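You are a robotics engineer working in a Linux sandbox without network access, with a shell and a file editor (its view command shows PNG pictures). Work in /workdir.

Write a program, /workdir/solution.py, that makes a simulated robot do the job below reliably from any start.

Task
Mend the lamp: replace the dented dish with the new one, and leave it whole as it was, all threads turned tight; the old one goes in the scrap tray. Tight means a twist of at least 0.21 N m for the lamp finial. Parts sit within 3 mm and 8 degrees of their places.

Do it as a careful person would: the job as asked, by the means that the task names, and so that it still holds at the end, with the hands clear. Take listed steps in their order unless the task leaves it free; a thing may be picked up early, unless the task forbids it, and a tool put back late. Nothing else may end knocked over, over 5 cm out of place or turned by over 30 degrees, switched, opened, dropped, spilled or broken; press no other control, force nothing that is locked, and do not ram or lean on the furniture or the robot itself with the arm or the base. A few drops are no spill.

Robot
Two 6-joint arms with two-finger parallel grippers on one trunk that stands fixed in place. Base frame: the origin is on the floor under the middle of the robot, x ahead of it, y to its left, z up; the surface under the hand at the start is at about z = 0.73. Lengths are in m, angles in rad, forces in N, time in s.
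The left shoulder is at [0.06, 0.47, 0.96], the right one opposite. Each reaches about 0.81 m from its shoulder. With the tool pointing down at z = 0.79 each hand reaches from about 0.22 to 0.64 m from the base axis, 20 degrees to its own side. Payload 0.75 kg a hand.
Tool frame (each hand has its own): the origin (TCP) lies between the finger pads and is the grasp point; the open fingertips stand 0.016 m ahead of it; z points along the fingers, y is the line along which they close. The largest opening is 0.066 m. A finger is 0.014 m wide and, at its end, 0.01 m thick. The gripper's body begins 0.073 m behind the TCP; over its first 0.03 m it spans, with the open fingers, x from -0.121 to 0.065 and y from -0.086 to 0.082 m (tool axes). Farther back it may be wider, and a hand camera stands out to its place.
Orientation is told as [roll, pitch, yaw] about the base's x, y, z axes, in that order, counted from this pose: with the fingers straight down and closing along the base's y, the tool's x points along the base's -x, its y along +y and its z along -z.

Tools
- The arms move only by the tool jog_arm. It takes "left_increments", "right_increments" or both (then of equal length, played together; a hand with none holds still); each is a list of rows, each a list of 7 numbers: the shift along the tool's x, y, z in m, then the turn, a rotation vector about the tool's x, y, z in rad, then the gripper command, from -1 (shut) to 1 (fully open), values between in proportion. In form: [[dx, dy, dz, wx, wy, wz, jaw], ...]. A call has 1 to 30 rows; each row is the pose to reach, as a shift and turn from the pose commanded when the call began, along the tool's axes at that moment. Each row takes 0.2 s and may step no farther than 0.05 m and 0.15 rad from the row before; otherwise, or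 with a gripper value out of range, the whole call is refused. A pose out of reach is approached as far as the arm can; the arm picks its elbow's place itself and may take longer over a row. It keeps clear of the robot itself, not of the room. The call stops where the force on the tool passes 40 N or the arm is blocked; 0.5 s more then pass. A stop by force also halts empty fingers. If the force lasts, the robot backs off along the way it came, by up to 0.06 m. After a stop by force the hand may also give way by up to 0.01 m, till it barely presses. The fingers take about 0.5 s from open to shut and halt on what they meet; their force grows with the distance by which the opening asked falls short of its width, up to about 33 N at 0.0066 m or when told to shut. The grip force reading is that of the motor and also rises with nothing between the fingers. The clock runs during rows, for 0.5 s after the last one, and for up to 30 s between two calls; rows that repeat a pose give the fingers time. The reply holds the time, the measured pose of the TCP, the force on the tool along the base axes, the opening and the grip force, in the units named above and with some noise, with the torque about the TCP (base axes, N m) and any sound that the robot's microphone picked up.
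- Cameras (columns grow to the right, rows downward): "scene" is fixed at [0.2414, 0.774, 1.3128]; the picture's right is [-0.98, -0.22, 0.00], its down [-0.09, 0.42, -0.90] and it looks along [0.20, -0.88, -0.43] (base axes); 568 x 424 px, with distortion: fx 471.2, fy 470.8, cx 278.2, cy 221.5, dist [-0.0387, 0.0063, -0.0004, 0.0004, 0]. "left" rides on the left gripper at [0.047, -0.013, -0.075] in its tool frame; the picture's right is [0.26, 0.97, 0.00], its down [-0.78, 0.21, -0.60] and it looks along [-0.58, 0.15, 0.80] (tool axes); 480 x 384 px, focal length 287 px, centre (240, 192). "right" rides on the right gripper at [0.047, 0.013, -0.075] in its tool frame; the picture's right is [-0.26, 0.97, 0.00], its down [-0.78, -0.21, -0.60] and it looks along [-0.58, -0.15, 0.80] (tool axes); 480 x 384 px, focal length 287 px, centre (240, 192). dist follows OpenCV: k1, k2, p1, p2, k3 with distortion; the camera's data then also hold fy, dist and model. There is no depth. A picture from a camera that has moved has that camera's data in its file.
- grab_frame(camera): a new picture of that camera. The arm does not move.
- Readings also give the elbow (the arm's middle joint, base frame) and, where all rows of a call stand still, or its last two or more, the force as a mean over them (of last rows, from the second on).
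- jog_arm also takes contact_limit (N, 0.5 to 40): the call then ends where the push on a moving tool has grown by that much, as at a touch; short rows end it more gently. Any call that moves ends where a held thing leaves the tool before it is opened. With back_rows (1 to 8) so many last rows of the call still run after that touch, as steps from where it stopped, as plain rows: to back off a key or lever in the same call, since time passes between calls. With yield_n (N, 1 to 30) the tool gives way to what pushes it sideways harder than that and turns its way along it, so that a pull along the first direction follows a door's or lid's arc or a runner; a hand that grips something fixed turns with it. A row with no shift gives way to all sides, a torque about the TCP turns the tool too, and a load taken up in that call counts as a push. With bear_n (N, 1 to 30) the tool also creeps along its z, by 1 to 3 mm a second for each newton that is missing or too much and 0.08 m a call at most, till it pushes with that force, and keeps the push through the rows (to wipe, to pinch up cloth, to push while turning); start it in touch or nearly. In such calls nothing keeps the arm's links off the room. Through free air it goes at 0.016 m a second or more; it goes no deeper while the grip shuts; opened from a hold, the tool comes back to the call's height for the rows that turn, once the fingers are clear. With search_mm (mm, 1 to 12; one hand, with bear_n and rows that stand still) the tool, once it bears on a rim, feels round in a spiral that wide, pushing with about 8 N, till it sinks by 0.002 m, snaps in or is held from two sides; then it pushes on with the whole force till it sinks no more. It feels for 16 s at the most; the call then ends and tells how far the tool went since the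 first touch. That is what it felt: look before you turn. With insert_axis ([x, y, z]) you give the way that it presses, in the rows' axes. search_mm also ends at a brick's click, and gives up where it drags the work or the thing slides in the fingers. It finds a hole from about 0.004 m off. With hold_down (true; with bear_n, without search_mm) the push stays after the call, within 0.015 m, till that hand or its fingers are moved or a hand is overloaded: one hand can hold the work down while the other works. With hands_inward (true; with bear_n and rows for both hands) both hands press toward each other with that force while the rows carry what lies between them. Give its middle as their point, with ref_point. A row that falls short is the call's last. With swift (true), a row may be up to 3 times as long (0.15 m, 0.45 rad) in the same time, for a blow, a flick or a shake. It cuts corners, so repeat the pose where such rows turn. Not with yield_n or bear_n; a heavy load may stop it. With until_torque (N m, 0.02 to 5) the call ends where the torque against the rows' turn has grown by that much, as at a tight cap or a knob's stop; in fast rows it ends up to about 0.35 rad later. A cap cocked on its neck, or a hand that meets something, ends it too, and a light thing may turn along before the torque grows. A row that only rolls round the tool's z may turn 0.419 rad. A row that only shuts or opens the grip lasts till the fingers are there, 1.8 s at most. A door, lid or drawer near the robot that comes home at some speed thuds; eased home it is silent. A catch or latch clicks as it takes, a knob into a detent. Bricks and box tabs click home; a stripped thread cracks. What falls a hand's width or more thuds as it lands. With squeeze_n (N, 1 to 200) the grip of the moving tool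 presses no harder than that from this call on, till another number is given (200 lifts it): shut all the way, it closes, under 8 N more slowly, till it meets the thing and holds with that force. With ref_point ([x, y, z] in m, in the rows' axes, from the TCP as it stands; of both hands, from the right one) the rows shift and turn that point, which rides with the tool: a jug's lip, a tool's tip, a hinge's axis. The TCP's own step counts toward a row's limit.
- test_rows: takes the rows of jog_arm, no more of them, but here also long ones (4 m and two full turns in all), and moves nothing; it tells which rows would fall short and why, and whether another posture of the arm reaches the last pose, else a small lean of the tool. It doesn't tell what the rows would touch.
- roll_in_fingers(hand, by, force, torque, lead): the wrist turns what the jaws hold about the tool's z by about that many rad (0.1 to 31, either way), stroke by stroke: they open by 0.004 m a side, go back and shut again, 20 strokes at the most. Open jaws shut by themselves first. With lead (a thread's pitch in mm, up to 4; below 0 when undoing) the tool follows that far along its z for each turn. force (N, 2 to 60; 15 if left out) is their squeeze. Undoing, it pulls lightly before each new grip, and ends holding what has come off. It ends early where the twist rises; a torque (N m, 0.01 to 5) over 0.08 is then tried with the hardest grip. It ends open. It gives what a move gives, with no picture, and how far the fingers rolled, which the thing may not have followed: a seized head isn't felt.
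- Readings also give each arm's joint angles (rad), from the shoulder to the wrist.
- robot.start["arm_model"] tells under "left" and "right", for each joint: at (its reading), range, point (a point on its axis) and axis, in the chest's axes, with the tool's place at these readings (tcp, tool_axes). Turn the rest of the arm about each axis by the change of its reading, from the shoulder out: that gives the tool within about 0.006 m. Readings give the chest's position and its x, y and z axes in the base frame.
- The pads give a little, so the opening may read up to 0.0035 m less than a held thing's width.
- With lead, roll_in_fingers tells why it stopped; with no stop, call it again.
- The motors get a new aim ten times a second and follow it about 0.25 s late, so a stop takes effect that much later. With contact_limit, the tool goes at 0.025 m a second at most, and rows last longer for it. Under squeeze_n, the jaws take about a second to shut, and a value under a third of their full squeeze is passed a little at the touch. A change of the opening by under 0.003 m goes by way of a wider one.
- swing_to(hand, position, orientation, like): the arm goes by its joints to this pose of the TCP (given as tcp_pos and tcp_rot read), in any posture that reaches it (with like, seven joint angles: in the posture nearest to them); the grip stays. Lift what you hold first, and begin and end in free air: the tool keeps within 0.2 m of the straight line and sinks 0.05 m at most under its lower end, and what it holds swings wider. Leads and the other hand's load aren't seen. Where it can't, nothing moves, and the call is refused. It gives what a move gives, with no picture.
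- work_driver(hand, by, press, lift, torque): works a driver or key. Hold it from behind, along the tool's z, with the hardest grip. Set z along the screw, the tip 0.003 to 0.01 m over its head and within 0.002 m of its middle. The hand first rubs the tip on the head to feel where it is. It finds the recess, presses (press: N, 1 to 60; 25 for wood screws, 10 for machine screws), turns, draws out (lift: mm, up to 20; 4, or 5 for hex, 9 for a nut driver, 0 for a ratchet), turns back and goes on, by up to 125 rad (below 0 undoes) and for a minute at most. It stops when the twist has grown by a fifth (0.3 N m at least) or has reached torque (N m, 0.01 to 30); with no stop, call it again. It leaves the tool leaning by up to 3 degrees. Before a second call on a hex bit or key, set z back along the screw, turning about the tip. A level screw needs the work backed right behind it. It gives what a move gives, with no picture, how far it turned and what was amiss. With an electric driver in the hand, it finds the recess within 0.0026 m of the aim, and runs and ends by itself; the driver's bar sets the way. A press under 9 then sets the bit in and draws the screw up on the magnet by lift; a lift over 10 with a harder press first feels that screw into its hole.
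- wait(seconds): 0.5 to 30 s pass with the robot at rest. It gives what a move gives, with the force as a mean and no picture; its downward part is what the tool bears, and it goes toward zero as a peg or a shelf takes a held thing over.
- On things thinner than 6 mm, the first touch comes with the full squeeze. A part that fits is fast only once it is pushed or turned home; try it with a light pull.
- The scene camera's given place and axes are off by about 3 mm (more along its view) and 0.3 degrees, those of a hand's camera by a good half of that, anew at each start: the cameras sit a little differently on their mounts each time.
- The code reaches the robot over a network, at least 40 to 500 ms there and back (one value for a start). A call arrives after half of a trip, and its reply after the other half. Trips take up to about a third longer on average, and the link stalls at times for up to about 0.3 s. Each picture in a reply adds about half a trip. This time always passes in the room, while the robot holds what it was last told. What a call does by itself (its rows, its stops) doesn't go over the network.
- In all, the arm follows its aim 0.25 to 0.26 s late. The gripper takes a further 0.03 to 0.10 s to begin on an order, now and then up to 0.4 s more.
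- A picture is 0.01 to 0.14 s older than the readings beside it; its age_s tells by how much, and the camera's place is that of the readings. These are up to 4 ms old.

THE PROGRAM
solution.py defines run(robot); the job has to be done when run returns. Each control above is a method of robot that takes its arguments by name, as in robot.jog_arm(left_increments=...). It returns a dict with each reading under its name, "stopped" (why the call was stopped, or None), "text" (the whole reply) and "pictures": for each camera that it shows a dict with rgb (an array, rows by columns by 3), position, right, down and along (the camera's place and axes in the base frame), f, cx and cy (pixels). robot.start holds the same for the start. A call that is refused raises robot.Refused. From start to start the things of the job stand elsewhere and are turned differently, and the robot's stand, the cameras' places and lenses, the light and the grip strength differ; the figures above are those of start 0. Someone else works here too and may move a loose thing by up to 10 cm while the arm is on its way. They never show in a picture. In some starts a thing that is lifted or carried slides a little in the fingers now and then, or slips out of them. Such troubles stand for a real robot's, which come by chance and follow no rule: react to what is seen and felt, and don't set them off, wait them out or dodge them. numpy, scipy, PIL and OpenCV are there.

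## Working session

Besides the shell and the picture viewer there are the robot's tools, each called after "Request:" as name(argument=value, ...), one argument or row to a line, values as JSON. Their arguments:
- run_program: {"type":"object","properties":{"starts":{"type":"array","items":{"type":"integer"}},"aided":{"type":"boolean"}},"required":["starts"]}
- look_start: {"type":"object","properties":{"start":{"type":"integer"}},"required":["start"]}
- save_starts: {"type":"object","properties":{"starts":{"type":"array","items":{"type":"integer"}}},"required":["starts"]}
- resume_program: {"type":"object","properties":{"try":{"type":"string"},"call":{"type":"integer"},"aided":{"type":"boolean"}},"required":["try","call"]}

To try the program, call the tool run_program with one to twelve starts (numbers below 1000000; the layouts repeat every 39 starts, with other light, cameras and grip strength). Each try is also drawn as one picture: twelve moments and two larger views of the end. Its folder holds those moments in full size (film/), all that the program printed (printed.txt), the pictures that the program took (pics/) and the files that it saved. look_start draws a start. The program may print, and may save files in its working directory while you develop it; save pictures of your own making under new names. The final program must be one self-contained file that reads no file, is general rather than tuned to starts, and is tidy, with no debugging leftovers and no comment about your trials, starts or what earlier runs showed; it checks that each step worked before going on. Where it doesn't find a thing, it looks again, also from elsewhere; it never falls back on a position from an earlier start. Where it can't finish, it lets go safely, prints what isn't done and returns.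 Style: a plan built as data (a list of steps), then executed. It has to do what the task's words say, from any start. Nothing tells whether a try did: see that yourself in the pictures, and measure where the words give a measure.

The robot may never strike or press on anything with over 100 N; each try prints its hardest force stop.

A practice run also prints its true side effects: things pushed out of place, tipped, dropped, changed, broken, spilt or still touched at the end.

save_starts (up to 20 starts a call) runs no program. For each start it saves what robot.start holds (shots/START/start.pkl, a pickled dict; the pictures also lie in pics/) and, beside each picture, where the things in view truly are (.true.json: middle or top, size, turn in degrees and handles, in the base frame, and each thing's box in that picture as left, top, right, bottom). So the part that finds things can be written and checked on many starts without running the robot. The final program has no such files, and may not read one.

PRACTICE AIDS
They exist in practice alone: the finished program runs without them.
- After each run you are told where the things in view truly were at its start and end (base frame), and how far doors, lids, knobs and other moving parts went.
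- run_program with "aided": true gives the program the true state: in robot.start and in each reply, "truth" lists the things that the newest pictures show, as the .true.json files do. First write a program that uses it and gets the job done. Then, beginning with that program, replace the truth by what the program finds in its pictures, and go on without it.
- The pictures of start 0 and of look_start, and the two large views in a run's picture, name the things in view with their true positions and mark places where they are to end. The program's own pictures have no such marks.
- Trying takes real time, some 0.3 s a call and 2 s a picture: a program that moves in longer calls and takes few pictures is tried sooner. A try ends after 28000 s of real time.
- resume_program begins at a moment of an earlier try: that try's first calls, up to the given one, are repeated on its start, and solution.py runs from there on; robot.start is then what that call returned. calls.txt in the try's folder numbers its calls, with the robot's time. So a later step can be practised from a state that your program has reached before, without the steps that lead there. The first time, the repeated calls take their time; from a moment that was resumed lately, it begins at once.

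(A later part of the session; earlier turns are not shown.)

View /workdir/dev/s.png

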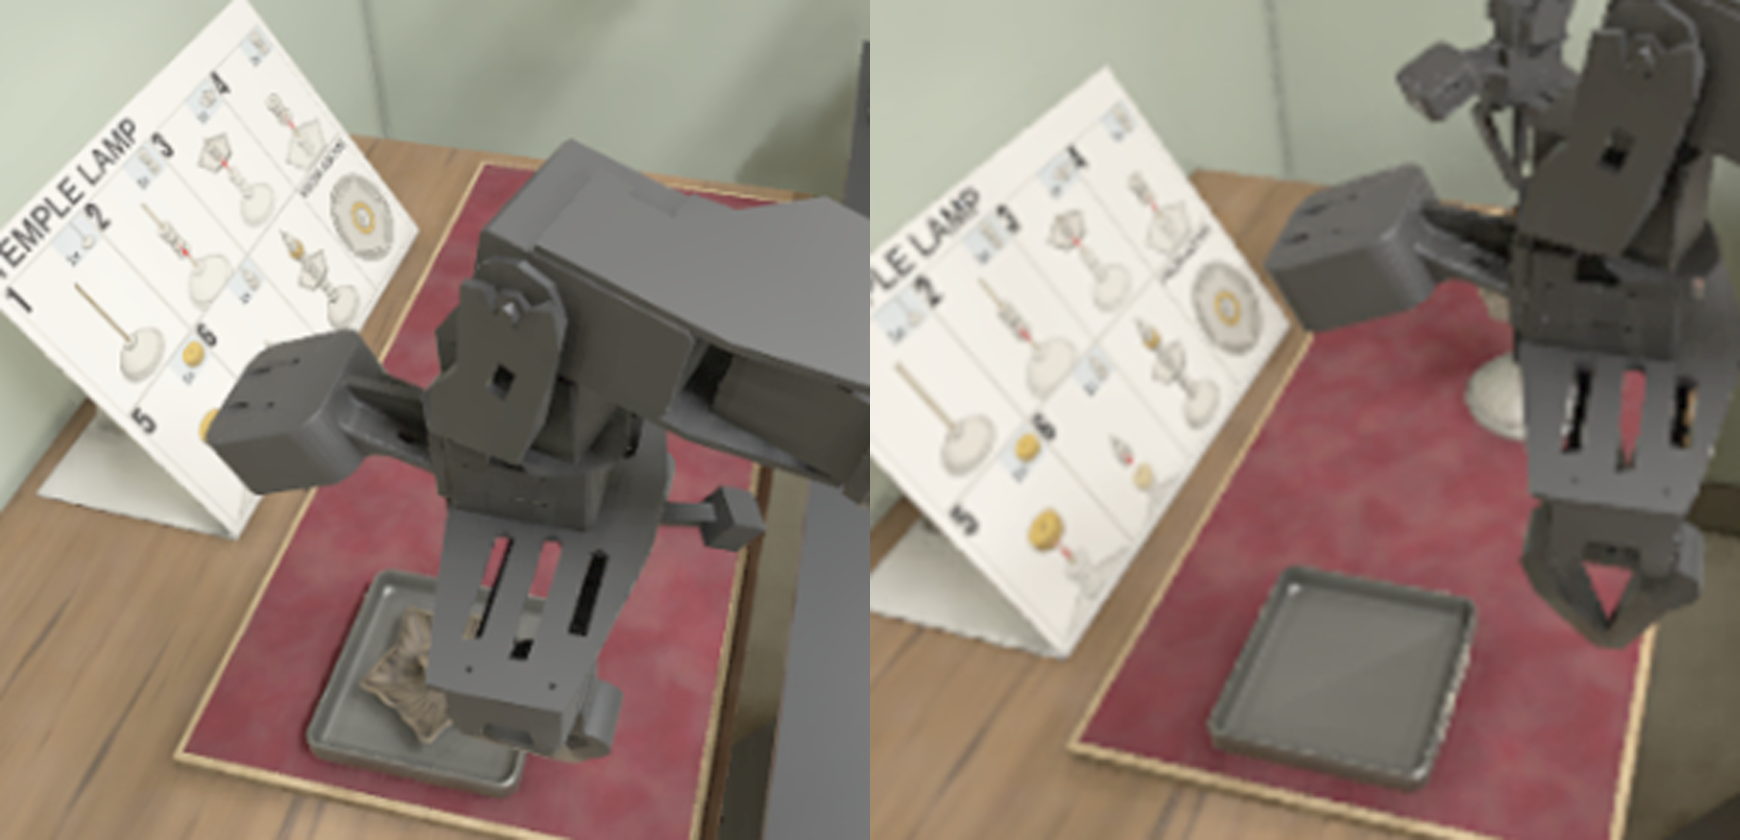

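```bash
cd /workdir; ls; ls dev; wc -l dev/src/*; cat dev/slips.json; cat dev/src/a_geom.py dev/src/b_shapes.py
```

```text
dev
pics
runs
shots
solution.py
start0
__pycache__
b.png
build.sh
bundle0.py
bundle1.py
catch.py
data.py
driver.py
ed.py
ev_spot.py
exp1.py
exp2.py
exp3.py
exp4.py
exp5.py
fing.py
harness.py
kin.py
lag.py
lag2.py
lay.py
layouts.json
leans.py
log.py
logq.py
mock.py
old_solution.py
ov.py
pic.py
plot.py
pp.sh
reach.py
rect.py
rel.py
rim.py
s.png
sheet.py
sheet0.png
sheet1.png
sheet2.png
sheet3.png
slips.json
sol.py
src
src_bak1
src_bak2
src_bak3
src_bak4
sum.py
survey.py
tight.py
top.py
tr.py
turns.py
views.py
vis.py
vt.py
   97 dev/src/a_geom.py
  196 dev/src/b_shapes.py
  159 dev/src/c_vision.py
  287 dev/src/d_arm.py
  308 dev/src/e_job.py
  408 dev/src/f_handle.py
  268 dev/src/g_steps.py
 1723 total
{"0": {"1": 0.13, "3": 0.2, "7": 0.18}, "3": {"2": 0.12, "4": 0.22, "8": 0.16}, "5": {"3": 0.16, "5": 0.16, "6": 0.2}, "10": {"1": 0.1, "2": 0.16, "7": 0.12}, "12": {"6": 0.13, "8": 0.22, "4": 0.26}, "2": {"2": 0.11, "5": 0.22, "6": 0.16}}"""Mend the temple lamp: swap its dented dish for the new one and tighten the finial again.

The hand cameras find each thing by fitting its outline to the picture. The same fit shows how
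far the hand leans from what the motors read, so every grip is aimed relative to the thing itself.
Lengths are in m and angles in rad, except in the shape tables (mm, degrees).
"""
from collections import namedtuple
from functools import partial
from itertools import islice, product

import cv2
import numpy as np
from scipy.spatial.transform import Rotation

MM = 0.001
UP = np.array([0.0, 0.0, 1.0])
TURN = 2 * np.pi


class Trouble(Exception):
    """A step did not work."""


class Dropped(Trouble):
    """The part is no longer in the fingers."""


# ---------------------------------------------------------------- geometry

def rot(vector):
    return Rotation.from_rotvec(vector).as_matrix()


def rotvec(matrix):
    return Rotation.from_matrix(matrix).as_rotvec()


def norm(v):
    return np.linalg.norm(v, axis=-1)


def unit(v):
    return v / np.maximum(norm(v), 1e-12)[..., None]


def bearing(v):
    return np.arctan2(v[..., 1], v[..., 0])


def wrap(angle, period=TURN):
    return (angle + period / 2) % period - period / 2


def turn_onto(a, b):
    """The shortest rotation that takes direction a to direction b."""
    axis = np.cross(a, b)
    return rot(unit(axis) * np.arctan2(norm(axis), a @ b))


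class Pose:
    """A place p and axes R (columns). Called on points, it maps them to the outer frame."""

    def __init__(self, p=(0, 0, 0), R=np.eye(3)):
        self.p, self.R = np.array(p, float), np.array(R, float)

    def __call__(self, points):
        return np.asarray(points) @ self.R.T + self.p

    def __matmul__(self, other):
        return Pose(self(other.p), self.R @ other.R)

    def __add__(self, shift):
        return Pose(self.p + shift, self.R)

    @property
    def inv(self):
        return Pose(-self.R.T @ self.p, self.R.T)

    @property
    def z(self):
        return self.R[:, 2]

    @property
    def yaw(self):
        return bearing((turn_onto(self.z, UP) @ self.R)[:, 0])

    def turned(self, R, about):
        return Pose(about + R @ (self.p - about), R @ self.R)

    def toward(self, other, share):
        return Pose(self.p + share * (other.p - self.p), rot(share * rotvec(other.R @ self.R.T)) @ self.R)


def upright(p, yaw=0.0):
    return Pose(p, rot(yaw * UP))


# ---------------------------------------------------------------- shapes of the things
# edges(eye, step) gives points on the lines that an eye sees, their directions, and the outward
# normal where a line is part of the silhouette. hides(points, rays) tells which points lie behind
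# the shape, from samples along their lines of sight. cloud holds points on its surface.

class Lathe:
    """A turned body, from its outline (radius, height), bottom first."""

    def __init__(self, outline, bore=0.0):
        self.outline = np.reshape(outline, (-1, 2)) * MM
        self.bore = bore * MM
        (_, bottom), (_, top) = self.outline[[0, -1]]
        heights = np.r_[self.outline[:, 1], np.arange(bottom, top, 0.012)]
        radii = np.interp(heights, *self.outline.T[::-1])
        self.cloud = np.array([[r * np.cos(a), r * np.sin(a), z]
                               for r, z in zip(radii, heights) for a in np.arange(16) * TURN / 16])

    def edges(self, eye, step):
        line = np.vstack([[self.bore, self.outline[0, 1]], self.outline, [self.bore, self.outline[-1, 1]]])
        sides = np.diff(line, axis=0)
        normals = unit(sides[:, ::-1] * [1, -1])
        away = norm(eye[:2]) + 1e-9
        rows = [np.zeros((0, 9))]
        for start, side, n in zip(line, sides, normals):
            lever = n[0] * start[0] - n[1] * (eye[2] - start[1])
            if abs(lever) < abs(n[0]) * away:
                count = max(1, round(norm(side) / step))
                grazing = np.arccos(lever / (n[0] * away))
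                rows += [[*(start + side * (k + 0.5) / count), angle, *unit(side), 0, *n, 1]
                         for k in range(count) for angle in (-grazing, grazing)]
        corners = list(zip(line[1:-1], normals[:-1], normals[1:]))
        if self.bore:
            inward = np.array([-1, 0])
            corners += [(line[0], inward, normals[0]), (line[-1], normals[-1], inward)]
        for (r, z), below, above in corners:
            if below[0] * above[1] > below[1] * above[0]:
                count = TURN * r / step * (3 if r == self.bore else 1)      # a bore is small but telling
                angles = np.linspace(-np.pi, np.pi, max(8, int(count)), endpoint=False)
                one, two = (n[0] * (away * np.cos(angles) - r) + n[1] * (eye[2] - z) > 0 for n in (below, above))
                ring = np.tile([r, z, 0, 0, 0, 1, *unit(below + above), 0], (len(angles), 1))
                ring[:, 2], ring[:, 8] = angles, (one != two) & (r > self.bore)
                rows.append(ring[(one != two) | (one & two & (below @ above < 0.6))])
        r, z, angle, along_r, along_z, around, normal_r, normal_z, outer = np.vstack(rows).T[..., None]
        out = np.hstack([np.cos(angle + bearing(eye)), np.sin(angle + bearing(eye)), 0 * angle])
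        return (out * r + UP * z, out * along_r + UP * along_z + np.cross(UP, out) * around,
                (out * normal_r + UP * normal_z) * outer)

    def hides(self, points, rays):
        radius = np.interp(rays[..., 2], *self.outline.T[::-1], left=0, right=0)
        return (np.hypot(rays[..., 0], rays[..., 1]) < radius - 0.4 * MM).any(1)


class Bowl:
    """The five-spouted bowl of a dish, from its rim (angle from a spout, radius), its height,
    and its dents (angle, depth, half width)."""

    def __init__(self, rim, height, dents=()):
        self.table = np.reshape(rim, (-1, 2)) * [np.pi / 180, MM]
        self.dents = np.reshape(dents, (-1, 3)) * [np.pi / 180, MM, np.pi / 180]
        self.height = height * MM
        self.cloud = self.rim(np.arange(30) * TURN / 30)

    def rim(self, angle):
        middle, depth, width = self.dents.T
        dent = np.exp(-0.5 * (wrap(angle[:, None] - middle) / width) ** 2) @ depth
        r = np.interp(np.abs(wrap(angle, SPOUTS)), *self.table.T) - dent
        return np.stack([r * np.cos(angle), r * np.sin(angle), self.height - 0.47 * dent], -1)

    def edges(self, eye, step):
        angle = np.linspace(0, TURN, int(0.25 / step), endpoint=False)
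        outer, along = self.rim(angle), unit(self.rim(angle + 0.02) - self.rim(angle - 0.02))
        inner = outer * [0.928, 0.928, 1.02]
        return np.r_[outer, inner], np.r_[along, along], np.r_[np.cross(along, UP), 0 * along]

    def hides(self, points, rays):
        def depth(q):
            share = norm(q[..., :2]) / np.interp(np.abs(wrap(bearing(q), SPOUTS)), *self.table.T)
            floor = self.height * np.maximum((share - 0.45) / 0.55, 0.16)
            return np.minimum(q[..., 2] - floor, self.height - q[..., 2])

        held_in = (depth(points) > -MM) & (points[:, 2] > 7 * MM) & (rays[:, -1, 2] > points[:, 2] + 0.04)
        return (depth(rays) > 0.3 * MM).any(1) & ~held_in


class Tray:
    """A square tray, from its half widths at the bottom and the rim, and its height."""

    def __init__(self, bottom, rim, height):
        self.rings = ((bottom * MM, 0.0), (rim * MM, height * MM))
        self.cloud = self.edges(UP, 0.015)[0]

    def edges(self, eye, step):
        rows = []
        for out in np.array([[1, 0, 0], [0, 1, 0], [-1, 0, 0], [0, -1, 0]]):
            along, facing = np.cross(UP, out), eye @ out > self.rings[1][0] + 0.1 * eye[2]
            for half, z in self.rings[0 if facing else 1:]:
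                rows += [(out * half + along * s + UP * z, along, out * (not (facing and z)))
                         for s in np.arange(0.012 - half, half - 0.012, step)]
        return np.transpose(rows, (1, 0, 2))

    def hides(self, points, rays):
        return np.zeros(len(points), bool)


class Fingers:
    """The straight edges of the two open fingers, in the tool frame."""

    OUTLINE = np.array([[25, 27.8, -55], [9, 0.5, 15.5], [-0.4, -0.2, 14], [-27.3, 7.5, -55]]) * MM
    hides = Tray.hides

    @classmethod
    def corners(cls, width):
        return [(cls.OUTLINE + [0, width / 2, 0]) * [1, side, 1] for side in (-1, 1)]

    def edges(self, eye, step):
        rows = [(a + (b - a) * share, unit(b - a), np.zeros(3))
                for finger in self.corners(OPEN) for a, b in zip(finger, finger[1:])
                for share in np.linspace(0, 1, int(norm(b - a) / step) + 3)[1:-1]]
        return np.transpose(rows, (1, 0, 2))


OPEN = 0.066          # largest opening of the fingers
SPOUTS = TURN / 5     # angle between two spouts of a dish
BOARD = 0.745         # rough height of the work board
ROD_TIP = 0.203       # above the bottom of the foot
PITCH = 0.001         # of the finial's thread

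HUB = Lathe([21.3, 0, 21, 3.5, 11.3, 3.6, 11.2, 14, 12.1, 15, 12.3, 34, 13.1, 35.5, 13.7, 40], 3.5)
RIM = [0, 59, 2.5, 58.2, 5, 56.2, 8, 53.1, 12, 49.5, 18, 47.7, 36, 47.6]
SHAPES = {
    'foot': [Lathe([58, 0, 59, 3.6, 56, 7.4, 50.3, 13.8, 43.7, 20, 35, 26, 22, 31, 15, 34, 12, 37, 15.5, 40, 14, 44]),
             Lathe([3, 44, 3, ROD_TIP / MM])],
    'long stem': [Lathe([14, 0, 15.5, 1.6, 15.6, 4.8, 13.5, 6.5, 9.5, 8, 13.2, 11.8, 14.5, 16, 14.5, 20.6, 13, 24.6,
                         9.5, 29, 13, 33.4, 14.5, 37.4, 14.5, 42, 13.2, 46.2, 9.5, 50, 13.5, 51.5, 15.6, 53.2,
                         15.5, 56.4, 14, 58], 3.5)],
    'dented dish': [HUB, Bowl(RIM, 21.8, [178.5, 5.5, 10.4, 252, 4.6, 8.3, 323.6, 7.9, 13.8])],
    'new dish': [HUB, Bowl(RIM, 21.8)],
    'short stem': [Lathe([14.4, 0, 15.7, 1.4, 15.7, 5.2, 13.5, 6.5, 9.5, 8, 12.5, 10, 13.6, 13, 12.3, 16, 9.4, 18,
                          12.3, 20, 13.6, 23, 12.5, 26, 9.5, 28, 13.5, 29.5, 15.7, 30.8, 15.7, 34.6, 14.4, 36], 3.5)],
    'collar': [Lathe([14.4, 0, 17.7, 2.3, 20.1, 4.8, 21.5, 8.5, 21.6, 18], 3.5)],
    'finial': [Lathe([14.7, 0, 14.6, 14.2, 7.6, 16.3, 11.3, 19.3, 13, 23, 12.8, 26.9, 10.6, 30.9, 5.5, 34, 8, 35.8,
                      4, 38.1, 4.5, 41.1, 3.1, 47, 0.4, 52])],
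    'tray': [Tray(73, 75, 24)],
}

# The pads, 'ahead' of the TCP, take a part at the height 'level', where it is 'width' wide;
# they come to it with the given opening.
Grip = namedtuple('Grip', 'level ahead width opening')
# seat: height of the part's bottom in the lamp; tilts: those at which it rests after a fall;
# grip and fallen_grip: how it is taken when it stands, and when it does not.
Part = namedtuple('Part', 'seat height tilts grip fallen_grip', defaults=[None] * 3)
DISH = Part(0.102, 0.040, [np.pi], Grip(0.037, 0.0, 0.0265, 0.052), Grip(0.001, 0.012, 0.042, 0.056))
PARTS = {
    'foot': Part(0.0, 0.044),
    'long stem': Part(0.044, 0.058),
    'dented dish': DISH,
    'new dish': DISH,
    'short stem': Part(0.142, 0.036, [np.pi / 2], Grip(0.032, -0.006, 0.0296, OPEN), Grip(0.018, 0.009, 0.0285, 0.049)),
    'collar': Part(0.178, 0.018, [np.pi / 2, np.pi], Grip(0.014, 0.007, 0.0425, OPEN), Grip(0.009, 0.009, 0.0425, 0.061)),
    'finial': Part(0.196, 0.052, [1.745], Grip(0.010, 0.010, 0.0283, OPEN), Grip(0.011, 0.010, 0.0283, 0.047)),
}


def model_of(name):
    """A model is a list of (shape, height of its bottom)."""
    return [(shape, 0.0) for shape in SHAPES[name]]


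def cloud_of(model):
    points = np.vstack([shape.cloud + level * UP for shape, level in model])
    return points[np.unique(np.round(points / 0.012), axis=0, return_index=True)[1]]


def fallen(pose):
    return pose.z[2] < 0.97


def middle(part, pose):
    return pose(PARTS[part].height / 2 * UP)


def lowest(part, pose):
    return min(pose(shape.cloud)[:, 2].min() for shape in SHAPES[part])


def resting(part, R):
    """The pose of a part with these axes that lies on the origin of a level plane."""
    pose = Pose(R=R)
    return pose + -np.r_[middle(part, pose)[:2], lowest(part, pose)]


def fallen_poses(part, place, tilt):
    """All the ways in which a part may lie at a place with this tilt."""
    count = 12 if tilt < 3 else 15 if 'dish' in part else 1
    return [upright(place, k * TURN / count) @ resting(part, rot([0, tilt, 0])) for k in range(count)]
```

```bash
cd /workdir; cat dev/src/c_vision.py
```

```text
# ---------------------------------------------------------------- finding a shape in a picture

# score: the share of its visible edge points that a fit found; count: how many are visible;
# on_red: the share of its silhouette that stands out from the board; merit: for ranking fits.
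Fit = namedtuple('Fit', 'pose score count on_red merit', defaults=(0.0, 0, 0.0, 0.0))


def best_of(fits):
    return max(fits, key=lambda fit: fit.merit)


def sample(image, uv, mode=cv2.INTER_LINEAR):
    grid = np.clip(uv, -9, 9999).astype(np.float32).reshape(len(uv), -1, 2)
    return cv2.remap(image, grid, None, mode).reshape(uv.shape[:-1] + image.shape[2:])


def doubled(normals):
    """Directions as (cos, sin) of twice their angle, so that opposite ones are alike."""
    return np.stack([normals[:, 0] ** 2 - normals[:, 1] ** 2, 2 * normals[:, 0] * normals[:, 1]], 1)


def uncertainty(pose, pivot, shift, lean=0.002, spin=0.002, aim=0.0):
    """Covariance of a pose's (shift, turn): its own, and that of the camera's aim about the pivot."""
    own = np.diag(np.r_[np.broadcast_to(shift, 3), lean, lean, spin] ** 2)
    lever = np.r_[np.cross(np.eye(3), pose.p - pivot).T, np.eye(3)]
    return own + lever @ lever.T * aim ** 2


class Picture:
    """A hand camera's picture, as maps of its edges and of the board's red."""

    def __init__(self, shot, tool, mount):
        self.rgb, self.tool, self.camera = shot['rgb'], tool, tool @ mount
        self.f, self.centre = shot['f'], np.array([shot['cx'], shot['cy']]) - 0.5
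        smooth = cv2.GaussianBlur(self.rgb.astype(np.float32), (0, 0), 0.8)
        gx, gy = (cv2.Sobel(smooth, -1, *order) / 8 for order in ((1, 0), (0, 1)))
        xx, yy, xy = (gx * gx).sum(2), (gy * gy).sum(2), (gx * gy).sum(2)
        self.tensor = np.dstack([xx - yy, 2 * xy, xx + yy])
        self.field = self.tensor[..., :2] / (self.tensor[..., 2:] + 60)
        self.red = np.clip((np.log(smooth + 8) @ np.float32([1, -2, 1]) - 0.15) / 0.35, 0, 1)
        self.colour = np.log(cv2.blur(smooth, (3, 3)) + 23)
        self.free = np.zeros(xx.shape, np.uint8)
        self.free[3:-3, 3:-3] = 1

    def project(self, points):
        local = (points - self.camera.p) @ self.camera.R
        return local[..., :2] / np.maximum(local[..., 2:], 0.005) * self.f + self.centre

    def shows(self, uv):
        return sample(self.free, uv, cv2.INTER_NEAREST) > 0

    def cover(self, uv):
        """Leaves the region around these picture points out of all later fits."""
        hull = cv2.convexHull(np.round(uv).astype(np.int32))
        cv2.fillPoly(self.free, [hull], 0)
        cv2.polylines(self.free, [hull], True, 0, 7)

    def cover_fingers(self, width):
        for corners in Fingers.corners(width):
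            a, b, c, d = self.project(self.tool(corners))
            self.cover(np.array([b + 900 * unit(a - b), b, c, c + 900 * unit(d - c)]))

    def cover_thing(self, model, pose):
        points = pose(np.vstack([shape.cloud + level * UP for shape, level in model]))
        if ((points - self.camera.p) @ self.camera.z).min() > 0.01:
            self.cover(self.project(points))

    def outline(self, model, pose, spacing=3.0):
        """The model's visible edges in its own frame: rows of point, direction, normal, shape number."""
        eye = pose.inv(self.camera.p)
        rows = []
        for number, (shape, level) in enumerate(model):
            step = spacing * norm(eye - (level + 0.02) * UP) / self.f
            points, along, outward = shape.edges(eye - level * UP, step)
            rows.append(np.c_[points + level * UP, along, outward, np.full(len(points), number)])
        edges = np.vstack(rows)
        rays = edges[:, None, :3] + unit(eye - edges[:, None, :3]) * np.linspace(0.04, 0.42, 45)[:, None] ** 2
        for shape, level in model:
            seen = ~shape.hides(edges[:, :3] - level * UP, rays - level * UP)
            edges, rays = edges[seen], rays[seen]
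        return edges

    def lines(self, edges, pose):
        """The edge points in space, in the picture, and their outward normals in the picture."""
        points = pose(edges[:, :3])
        uv = self.project(points)
        along, outward = (self.project(points + 1e-4 * edges[:, k:k + 3] @ pose.R.T) - uv for k in (3, 6))
        normals = unit(along)[:, ::-1] * [1, -1]
        return points, uv, normals * np.where((outward * normals).sum(1) < 0, -1, 1)[:, None]

    def match(self, edges, pose, reach):
        """For each edge point: how a step of the pose moves it, how far along its normal the picture has
        that edge, how surely, how much redder it is outside, and whether the point is in view."""
        points, uv, normals = self.lines(edges, pose)
        offsets = np.arange(-reach - 1, reach + 1.1, 0.5)
        across = uv[:, None] + offsets[:, None] * normals[:, None]
        tensor = sample(self.tensor, across)
        strength = np.sqrt(np.maximum(2 * (tensor[..., :2] * doubled(normals)[:, None]).sum(2) - tensor[..., 2], 0))
        outside, inside = (sample(self.red, across + side * normals[:, None]) for side in (2.5, -2.5))
        redder = (outside - inside) * edges[:, 6:9].any(1)[:, None]
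        merit = ((1 + 0.8 * redder) * strength / (strength + 12) * np.exp(-0.5 * (offsets / reach) ** 2))[:, 1:-1]
        merit *= (strength[:, 1:-1] >= strength[:, :-2]) & (strength[:, 1:-1] > strength[:, 2:])
        each, best = np.arange(len(uv)), merit.argmax(1) + 1
        before, peak, after = (strength[each, best + k] for k in (-1, 0, 1))
        offset = offsets[best] + np.clip((before - after) / np.minimum(before - 2 * peak + after, -1e-6), -1, 1) / 4
        sure = (merit.max(1) > 0) * peak ** 2 / (peak ** 2 + 40) * np.minimum(1 + 0.8 * redder[each, best], 1)
        slope = np.c_[normals * self.f, -(normals * (uv - self.centre)).sum(1)] @ self.camera.R.T
        slope /= np.maximum((points - self.camera.p) @ self.camera.z, 0.005)[:, None]
        return np.c_[slope, np.cross(points - pose.p, slope)], offset, sure, redder[each, best], self.shows(uv)

    def refine(self, model, pose, prior, spread, rounds=((8, 6), (4, 3, 2), (2, 2))):
        """Robust Gauss-Newton fit of the pose; spread is its covariance around the prior."""
        stiffness = np.linalg.inv(spread)
        for reaches in rounds:
            edges = self.outline(model, pose)
            if len(edges) < 8:
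                return Fit(pose)
            for reach in reaches:
                jacobian, offset, sure, redder, shown = self.match(edges, pose, reach)
                drift = np.r_[pose.p - prior.p, rotvec(pose.R @ prior.R.T)]
                step = np.zeros(6)
                for _ in range(4):
                    weight = 0.25 * shown * sure / ((reach / 3) ** 2 + (offset - jacobian @ step) ** 2)
                    step = np.linalg.solve(jacobian.T * weight @ jacobian + stiffness,
                                           jacobian.T @ (weight * offset) - stiffness @ drift)
                pose = Pose(pose.p + step[:3], rot(step[3:]) @ pose.R)
        good = shown * sure * np.exp(-0.5 * ((offset - jacobian @ step) / 0.9) ** 2)
        count, silhouette = int(shown.sum()), (shown & edges[:, 6:9].any(1)).sum()
        return Fit(pose, good.sum() / max(count, 1), count, good @ redder / max(silhouette, 1),
                   good @ (1 + 0.8 * redder) - 0.25 * count)

    def search(self, model, priors, spread, tries=4000, keep=4):
        """Tries many poses around the priors on blurred edge maps, then refines the best few."""
        fields = [cv2.GaussianBlur(self.field * self.free[..., None], (0, 0), blur) for blur in (5, 3.5, 2.5)]
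        random, root = np.random.default_rng(0), np.linalg.cholesky(spread)
        hopefuls = []
        for prior in priors:
            edges = self.outline(model, prior, 6.0)
            if len(edges) < 8:
                continue
            edges = edges[::len(edges) // 160 + 1]
            points, _, normals = self.lines(edges, prior)
            best = np.zeros((1, 6))
            for field, count, width in zip(fields, (tries, tries // 3, tries // 4), (1, 0.25, 0.1)):
                steps = best[np.arange(count) % len(best)] + width * random.normal(size=(count, 6)) @ root.T
                steps = np.r_[best, steps]
                uv = self.project((points - prior.p) @ rot(-steps[:, 3:]) + prior.p + steps[:, None, :3])
                score = (sample(field, uv) * doubled(normals)).sum(2).mean(1)
                order = np.argsort(-score)[:40]
                best = steps[order]
            tried = []
            for k in order:
                if all(norm(uv[k] - uv[other]).mean() > 6 for other in tried):
                    tried.append(k)
                    hopefuls.append((score[k], Pose(prior.p + steps[k, :3], rot(steps[k, 3:]) @ prior.R), prior))
        hopefuls.sort(key=lambda h: -h[0])
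        fits = [self.refine(model, pose, prior, spread) for _, pose, prior in hopefuls[:keep]]
        return best_of(fits + [self.refine(model, priors[0], priors[0], spread, ((4, 3), (2, 2)))])
```

```bash
cd /workdir; cat dev/src/d_arm.py
```

```text
# ---------------------------------------------------------------- moving an arm
# Joints: heading, rise of the upper arm, bend of the elbow, forearm roll, wrist pitch, hand roll.

LOWEST = np.array([-2.2, 0.19, 0.1, -2.2, 0.28, -2.95])
HIGHEST = np.array([2.2, 2.6, 2.6, 2.2, 2.12, 2.95])
FINGERS_DOWN = np.diag([-1.0, 1.0, -1.0])


def euler(axes, angles):
    return Rotation.from_euler(axes, angles).as_matrix()


def camera_pose(shot):
    return Pose(shot['position'], rot(rotvec(np.transpose([shot['right'], shot['down'], shot['along']]))))


class Arm:
    """One arm. Its poses are those of the true hand, as far as its camera has shown them."""

    def __init__(self, robot, side):
        self.robot, self.side = robot, side
        model = robot.start['arm_model'][side]
        shoulder, elbow, wrist = np.array(model['point'])[[1, 3, 5]]
        self.shoulder = shoulder + robot.start['chest position']
        self.upper, self.fore, self.hand = norm(elbow - shoulder), norm(wrist - elbow), norm(model['tcp'] - wrist)
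        self.true_turn = np.eye(3)      # from the hand's axes as read to its true axes
        self.turns = {}                 # the same, as last seen at each thing
        self.ways = np.zeros(6)         # at which end of its play each joint stands
        self.jaw = 1.0
        self.load = self.load_pose = None
        self.note(robot.start)
        self.given_mount = self.mount = self.as_read.inv @ camera_pose(robot.start['pictures'][side])

    def note(self, reply):
        self.reply = reply
        self.as_read = Pose(self.read('tcp_pos'), euler('xyz', self.read('tcp_rot')) @ FINGERS_DOWN)

    def read(self, name):
        return np.array(self.reply[f'{self.side}_{name}'])

    @property
    def tool(self):
        return Pose(self.as_read.p, self.true_turn @ self.as_read.R)

    @property
    def lean(self):
        return np.arccos(min(-self.tool.z[2], 1))

    @property
    def q(self):
        return self.solve(self.tool)[0]

    def recall(self, thing):
        """The hand's error changes with the posture, so a return to a thing goes by what was seen there."""
        self.true_turn = self.turns.get(thing, self.true_turn)

    def heading_to(self, point):
        return bearing(point - self.shoulder)

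    def solve(self, pose):
        """The joints for a pose, and how far the arm could still stretch there."""
        R = self.true_turn.T @ pose.R
        wrist = pose.p - self.hand * R[:, 2] - self.shoulder
        a, b, c = self.upper, self.fore, norm(wrist)
        bend = np.arccos(np.clip((c * c - a * a - b * b) / (2 * a * b), -1, 1))
        rise = np.arctan2(wrist[2], norm(wrist[:2])) + np.arctan2(b * np.sin(bend), a + b * np.cos(bend))
        M = euler('ZY', [bearing(wrist), np.pi / 2 - rise + bend]).T @ R
        q = [bearing(wrist), rise, bend, bearing(M[:, 2]), np.arccos(np.clip(M[2, 2], -1, 1)), bearing(M[2] * [-1, 1, 0])]
        return np.array(q), a + b - c

    def reaches(self, pose, spare=0.005):
        q, stretch = self.solve(pose)
        return stretch >= spare and (q > LOWEST).all() and (q < HIGHEST).all()

    def links(self, q):
        """Elbow, wrist, TCP and hand axes (as read) for rows of joints."""
        heading, rise, bend = np.atleast_2d(q).T[:3]
        upper = euler('ZY', np.c_[heading, np.pi / 2 - rise])
        fore = euler('ZY', np.c_[heading, np.pi / 2 - rise + bend])
        R = fore @ euler('ZYZ', np.atleast_2d(q)[:, 3:])
        elbow = self.shoulder + self.upper * upper[..., 2]
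        wrist = elbow + self.fore * fore[..., 2]
        return elbow, wrist, wrist + self.hand * R[..., 2], R

    def within_reach(self, pose):
        """The pose, with the fingers tipped outward as far as it takes to reach it."""
        sideways = rot(self.heading_to(pose.p) * UP)[:, 1]
        for tip in np.arange(0, 1.0, 0.03):
            tipped = pose.turned(rot(-tip * sideways), pose.p)
            if self.solve(tipped)[1] >= 0.008:
                break
        return tipped

    def boxes(self, width=None):
        """Boxes in the tool frame (lowest and highest corner) that hold the hand, from the fingertips back."""
        half = (width or self.read('width')) / 2
        return np.array([[[-0.009, -half - 0.012, 0.0], [0.009, half + 0.012, 0.016]],
                         [[-0.018, -half - 0.02, -0.03], [0.018, half + 0.02, 0.0]],
                         [[-0.03, -half - 0.03, -0.073], [0.03, half + 0.03, -0.03]],
                         [[-0.121, -0.088, -0.14], [0.067, 0.088, -0.073]],
                         [[-0.05, -0.05, -0.24], [0.05, 0.05, -0.14]]])

    def body(self):
        """Points on this arm, for the other one to keep away from."""
        elbow, wrist, _, _ = self.links(self.q)
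        corners = [np.where([k & 1, k & 2, k & 4], high, low) for low, high in self.boxes() for k in range(8)]
        return np.vstack([np.linspace(self.shoulder, elbow[0], 7), np.linspace(elbow[0], wrist[0], 7), self.tool(corners)])

    def gaps(self, q, obstacles, width=None):
        """For rows of joints, the least distance to the obstacles (rows of point and radius).
        Fingers that are set round a part, with this width, need less room than on the way."""
        elbow, wrist, tcp, R = self.links(q)
        R = self.true_turn @ R
        points, radius = obstacles[:, :3], obstacles[:, 3]
        local = (points - tcp[:, None]) @ R
        gaps = [norm(np.maximum(np.maximum(low - local, local - high), 0)) for low, high in self.boxes(width)]
        gaps[:2] = [gap + (0.01 if width else -0.004) for gap in gaps[:2]]
        axis, offset = unit(wrist - elbow)[:, None], points - elbow[:, None]
        gaps.append(norm(offset - axis * np.clip((offset * axis).sum(2), 0, self.fore)[..., None]) - 0.04)
        if self.load:
            local = self.load_pose.inv(local)
            girth = max(norm(shape.cloud[:, :2]).max() for shape in SHAPES[self.load])
            half = PARTS[self.load].height / 2
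            gaps.append(np.hypot(np.maximum(norm(local[..., :2]) - girth, 0),
                                 np.maximum(np.abs(local[..., 2] - half) - half, 0)))
        body = np.array([[x, y, -0.073] for x in (-0.121, 0.067) for y in (-0.088, 0.088)])
        lowest = (tcp[:, 2:] + R[:, 2] @ body.T).min(1)
        return np.minimum((np.min(gaps, 0) - radius).min(1), lowest - BOARD)

    def jog(self, rows, **options):
        rows = [[*map(float, row), self.jaw] for row in rows]
        self.note(self.robot.jog_arm(**{self.side + '_increments': rows}, **options))
        stopped = self.reply['stopped']
        if stopped and 'left the tool' in stopped:
            raise Dropped(f'the {self.load} slipped out of the fingers')
        return stopped

    def aim_for(self, q):
        """A joint trails its aim by its play. The shoulder's play and sag grow with the arm's lever."""
        lever = self.upper * np.cos(q[1]) + self.fore * np.cos(q[1] - q[2])
        play, sag = np.array([[2, 1.5 + 22 * lever, 5.5, 4, 4, 3], [0, 40 * lever, 0, 0, 0, 0]]) / 1000
        return q + self.ways * play + sag

    def follow(self, path, pace=1.0, relax=False, **options):
        """Goes through rows of joints, aiming beyond each by the joints' play. Returns why it stopped.
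        With relax, the aim comes back to the middle of the play at the end, so that nothing creeps on."""
        fine = [self.q]
        for q in path:
            _, _, tcp, R = self.links(np.linspace(fine[-1], q, 9))
            shift = norm(np.diff(tcp, axis=0)).max() / 0.03
            turn = norm(rotvec(R[1:] @ R[:-1].transpose(0, 2, 1))).max() / 0.095
            fine += list(np.linspace(fine[-1], q, int(8 * max(shift, turn) / pace) + 2)[1:])
        for first in range(1, len(fine), 26):
            last = self.q
            aims = [self.aim_for(last)]
            for q in fine[first:first + 26]:
                self.ways = np.where(np.abs(q - last) > 0.0008, np.sign(q - last), self.ways)
                aims.append(self.aim_for(q))
                last = q
            if relax and last is fine[-1]:
                self.ways = np.zeros(6)
                aims += [aims[-1]] * 2 + [self.aim_for(last)] * 2
            _, _, tcp, R = self.links(aims)
            stopped = self.jog(np.c_[(tcp[1:] - tcp[0]) @ R[0], rotvec(R[0].T @ R[1:])], **options)
            if stopped and not options:
                raise Trouble(f'the {self.side} arm was stopped: {stopped}')
            if stopped:
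                return stopped
        return None

    def move(self, goal, pace=0.6, relax=True):
        """Moves the TCP on a straight line."""
        start = self.tool
        count = int(norm(goal.p - start.p) / (0.025 * pace)) + 1
        path = [self.solve(self.within_reach(start.toward(goal, (k + 1) / count)))[0] for k in range(count)]
        if np.abs(np.diff([self.q, *path], axis=0)).max() > 2:
            raise Trouble(f'the {self.side} wrist cannot turn that way')
        self.follow(path, pace, relax)

    def settle(self, goal, within=(0.001, 0.001, 0.0015)):
        """Moves there, and again until the hand has arrived within these limits along its axes."""
        for attempt in range(8):
            miss = goal.inv @ self.tool
            if norm(miss.p / within) < 1 + 0.1 * attempt and norm(rotvec(miss.R)) < 0.015:
                break
            self.move(goal)

    def travel(self, goal, obstacles):
        """Goes to a pose by the shortest way that keeps clear of the obstacles."""
        ends, ample = (self.q, self.solve(goal)[0]), 0.033 if self.load else 0.05
        if not self.reaches(goal, 0.002):
            raise Trouble(f'the {self.side} hand cannot reach {goal.p.round(3)}')

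        def raised(pose, height, pull):
            inward = -rot(self.heading_to(pose.p) * UP)[:, 0]
            via = self.within_reach(pose + max(height - pose.p[2], 0) * UP + pull * inward)
            return np.clip(self.solve(via)[0], LOWEST, HIGHEST)

        def cost(route):
            legs = list(zip(route, route[1:]))
            path = np.vstack([np.linspace(a, b, int(np.abs(b - a)[:5].max() / 0.03 + abs(b - a)[5] / 0.15) + 2)
                              for a, b in legs])
            gaps = self.gaps(path, obstacles)
            _, _, tcp, _ = self.links(path)
            steps = norm(np.diff(tcp, axis=0)) + 0.03 * np.abs(np.diff(path[:, 5]))
            blocked = gaps.min() < min(0.012, gaps[0] - 0.003, gaps[-1] - 0.003)
            return 100 * blocked + steps @ (1 + (np.maximum(ample - gaps[1:], 0) / 0.01) ** 2), gaps.min()

        least, gap = cost(ends)
        route = ends
        if gap < 0.8 * ample:
            for height in (0.0, max(self.tool.p[2], goal.p[2]) + 0.01, 0.9, 0.97, 1.04, 1.1):
                for pull in (0.0, 0.08, 0.18):
                    one, two = raised(self.tool, height, pull), raised(goal, height, pull)
                    for vias in ([one], [two], [one, two]):
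                        price = cost([ends[0], *vias, ends[1]])[0]
                        if price < least:
                            least, route = price, [ends[0], *vias, ends[1]]
        if least >= 100:
            raise Trouble(f'the {self.side} hand has no free way to {goal.p.round(3)}')
        self.follow(route[1:], relax=True)

    def strain(self, poses, obstacles, spare=0.005, width=None):
        """For each pose, how cramped and contorted the arm is there; infinite where it will not do."""
        solved = [self.solve(pose) for pose in poses]
        q, stretch = (np.array(column) for column in zip(*solved))
        possible = (stretch > spare) & (q > LOWEST).all(1) & (q < HIGHEST).all(1)
        gaps = np.zeros(len(q))
        if possible.any():
            gaps[possible] = self.gaps(q[possible], obstacles, width)
        costs = 60 * np.maximum(0.045 - gaps, 0) + 15 * np.maximum(0.03 - stretch, 0) + 2 * np.maximum(0.55 - q[:, 4], 0)
        costs += 0.3 * np.abs(q[:, 3]) + 0.1 * np.abs(q[:, 5]) + 2 * (np.abs(q[:, 5]) > 2.7)
        return np.where(gaps > 0.012, costs, np.inf)

    def roll(self, by, step=0.38, **options):
        """Turns the hand about its own z. Returns why it stopped."""
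        count = int(abs(by) / step) + 1
        self.ways[5] = np.sign(by)
        return self.jog([[0, 0, 0, 0, 0, by * (k + 1) / count] for k in range(count)], **options)

    def nudge(self, by, axis, **options):
        """A small turn about the z of a pose in the tool frame. It makes no allowance for play,
        which would drag a held thing."""
        step = axis @ upright([0, 0, 0], by) @ axis.inv
        self.jog([np.r_[step.p, rotvec(step.R)]], **options)

    def open(self, width=OPEN):
        """Opens the fingers, after taking off any downward push that would make the hand sink."""
        push = self.read('wrist_force')[2] - 4
        if push > 0 and self.jaw == -1:
            self.jog([np.r_[min(push, 15) * MM * self.as_read.R[2], 0, 0, 0]])
            self.ways = np.zeros(6)
        self.jaw = 2 * width / OPEN - 1
        self.jog([np.zeros(6)])

    def shut(self, force):
        self.jaw = -1.0
        self.jog([np.zeros(6)], squeeze_n=force)

    def holds(self, grip):
        return abs(self.read('width') - grip.width) < 0.004

    def pressing(self, force):
        """The options for a move in which the hand bears straight down with this force."""
        return dict(bear_n=force, insert_axis=(-self.as_read.R[2]).tolist())

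    def press_down(self, force, depth, **options):
        """Lowers the hand by about this depth, or until it bears on something."""
        self.jog(np.zeros((int(depth / 0.004) + 1, 6)), **self.pressing(force), **options)

    def twist(self):
        """The torque with which the hand turns about its own z."""
        return -self.read('wrist_torque') @ self.tool.z

    def picture(self, covered=True):
        shot = self.robot.grab_frame(camera=self.side)['pictures'][self.side]
        self.as_read = camera_pose(shot) @ self.given_mount.inv
        picture = Picture(shot, self.tool, self.mount)
        if covered:
            self.cover_hand(picture)
        return picture

    def cover_hand(self, picture):
        picture.cover_fingers(self.read('width'))
        if self.load:
            picture.cover_thing(model_of(self.load), self.tool @ self.load_pose)
```

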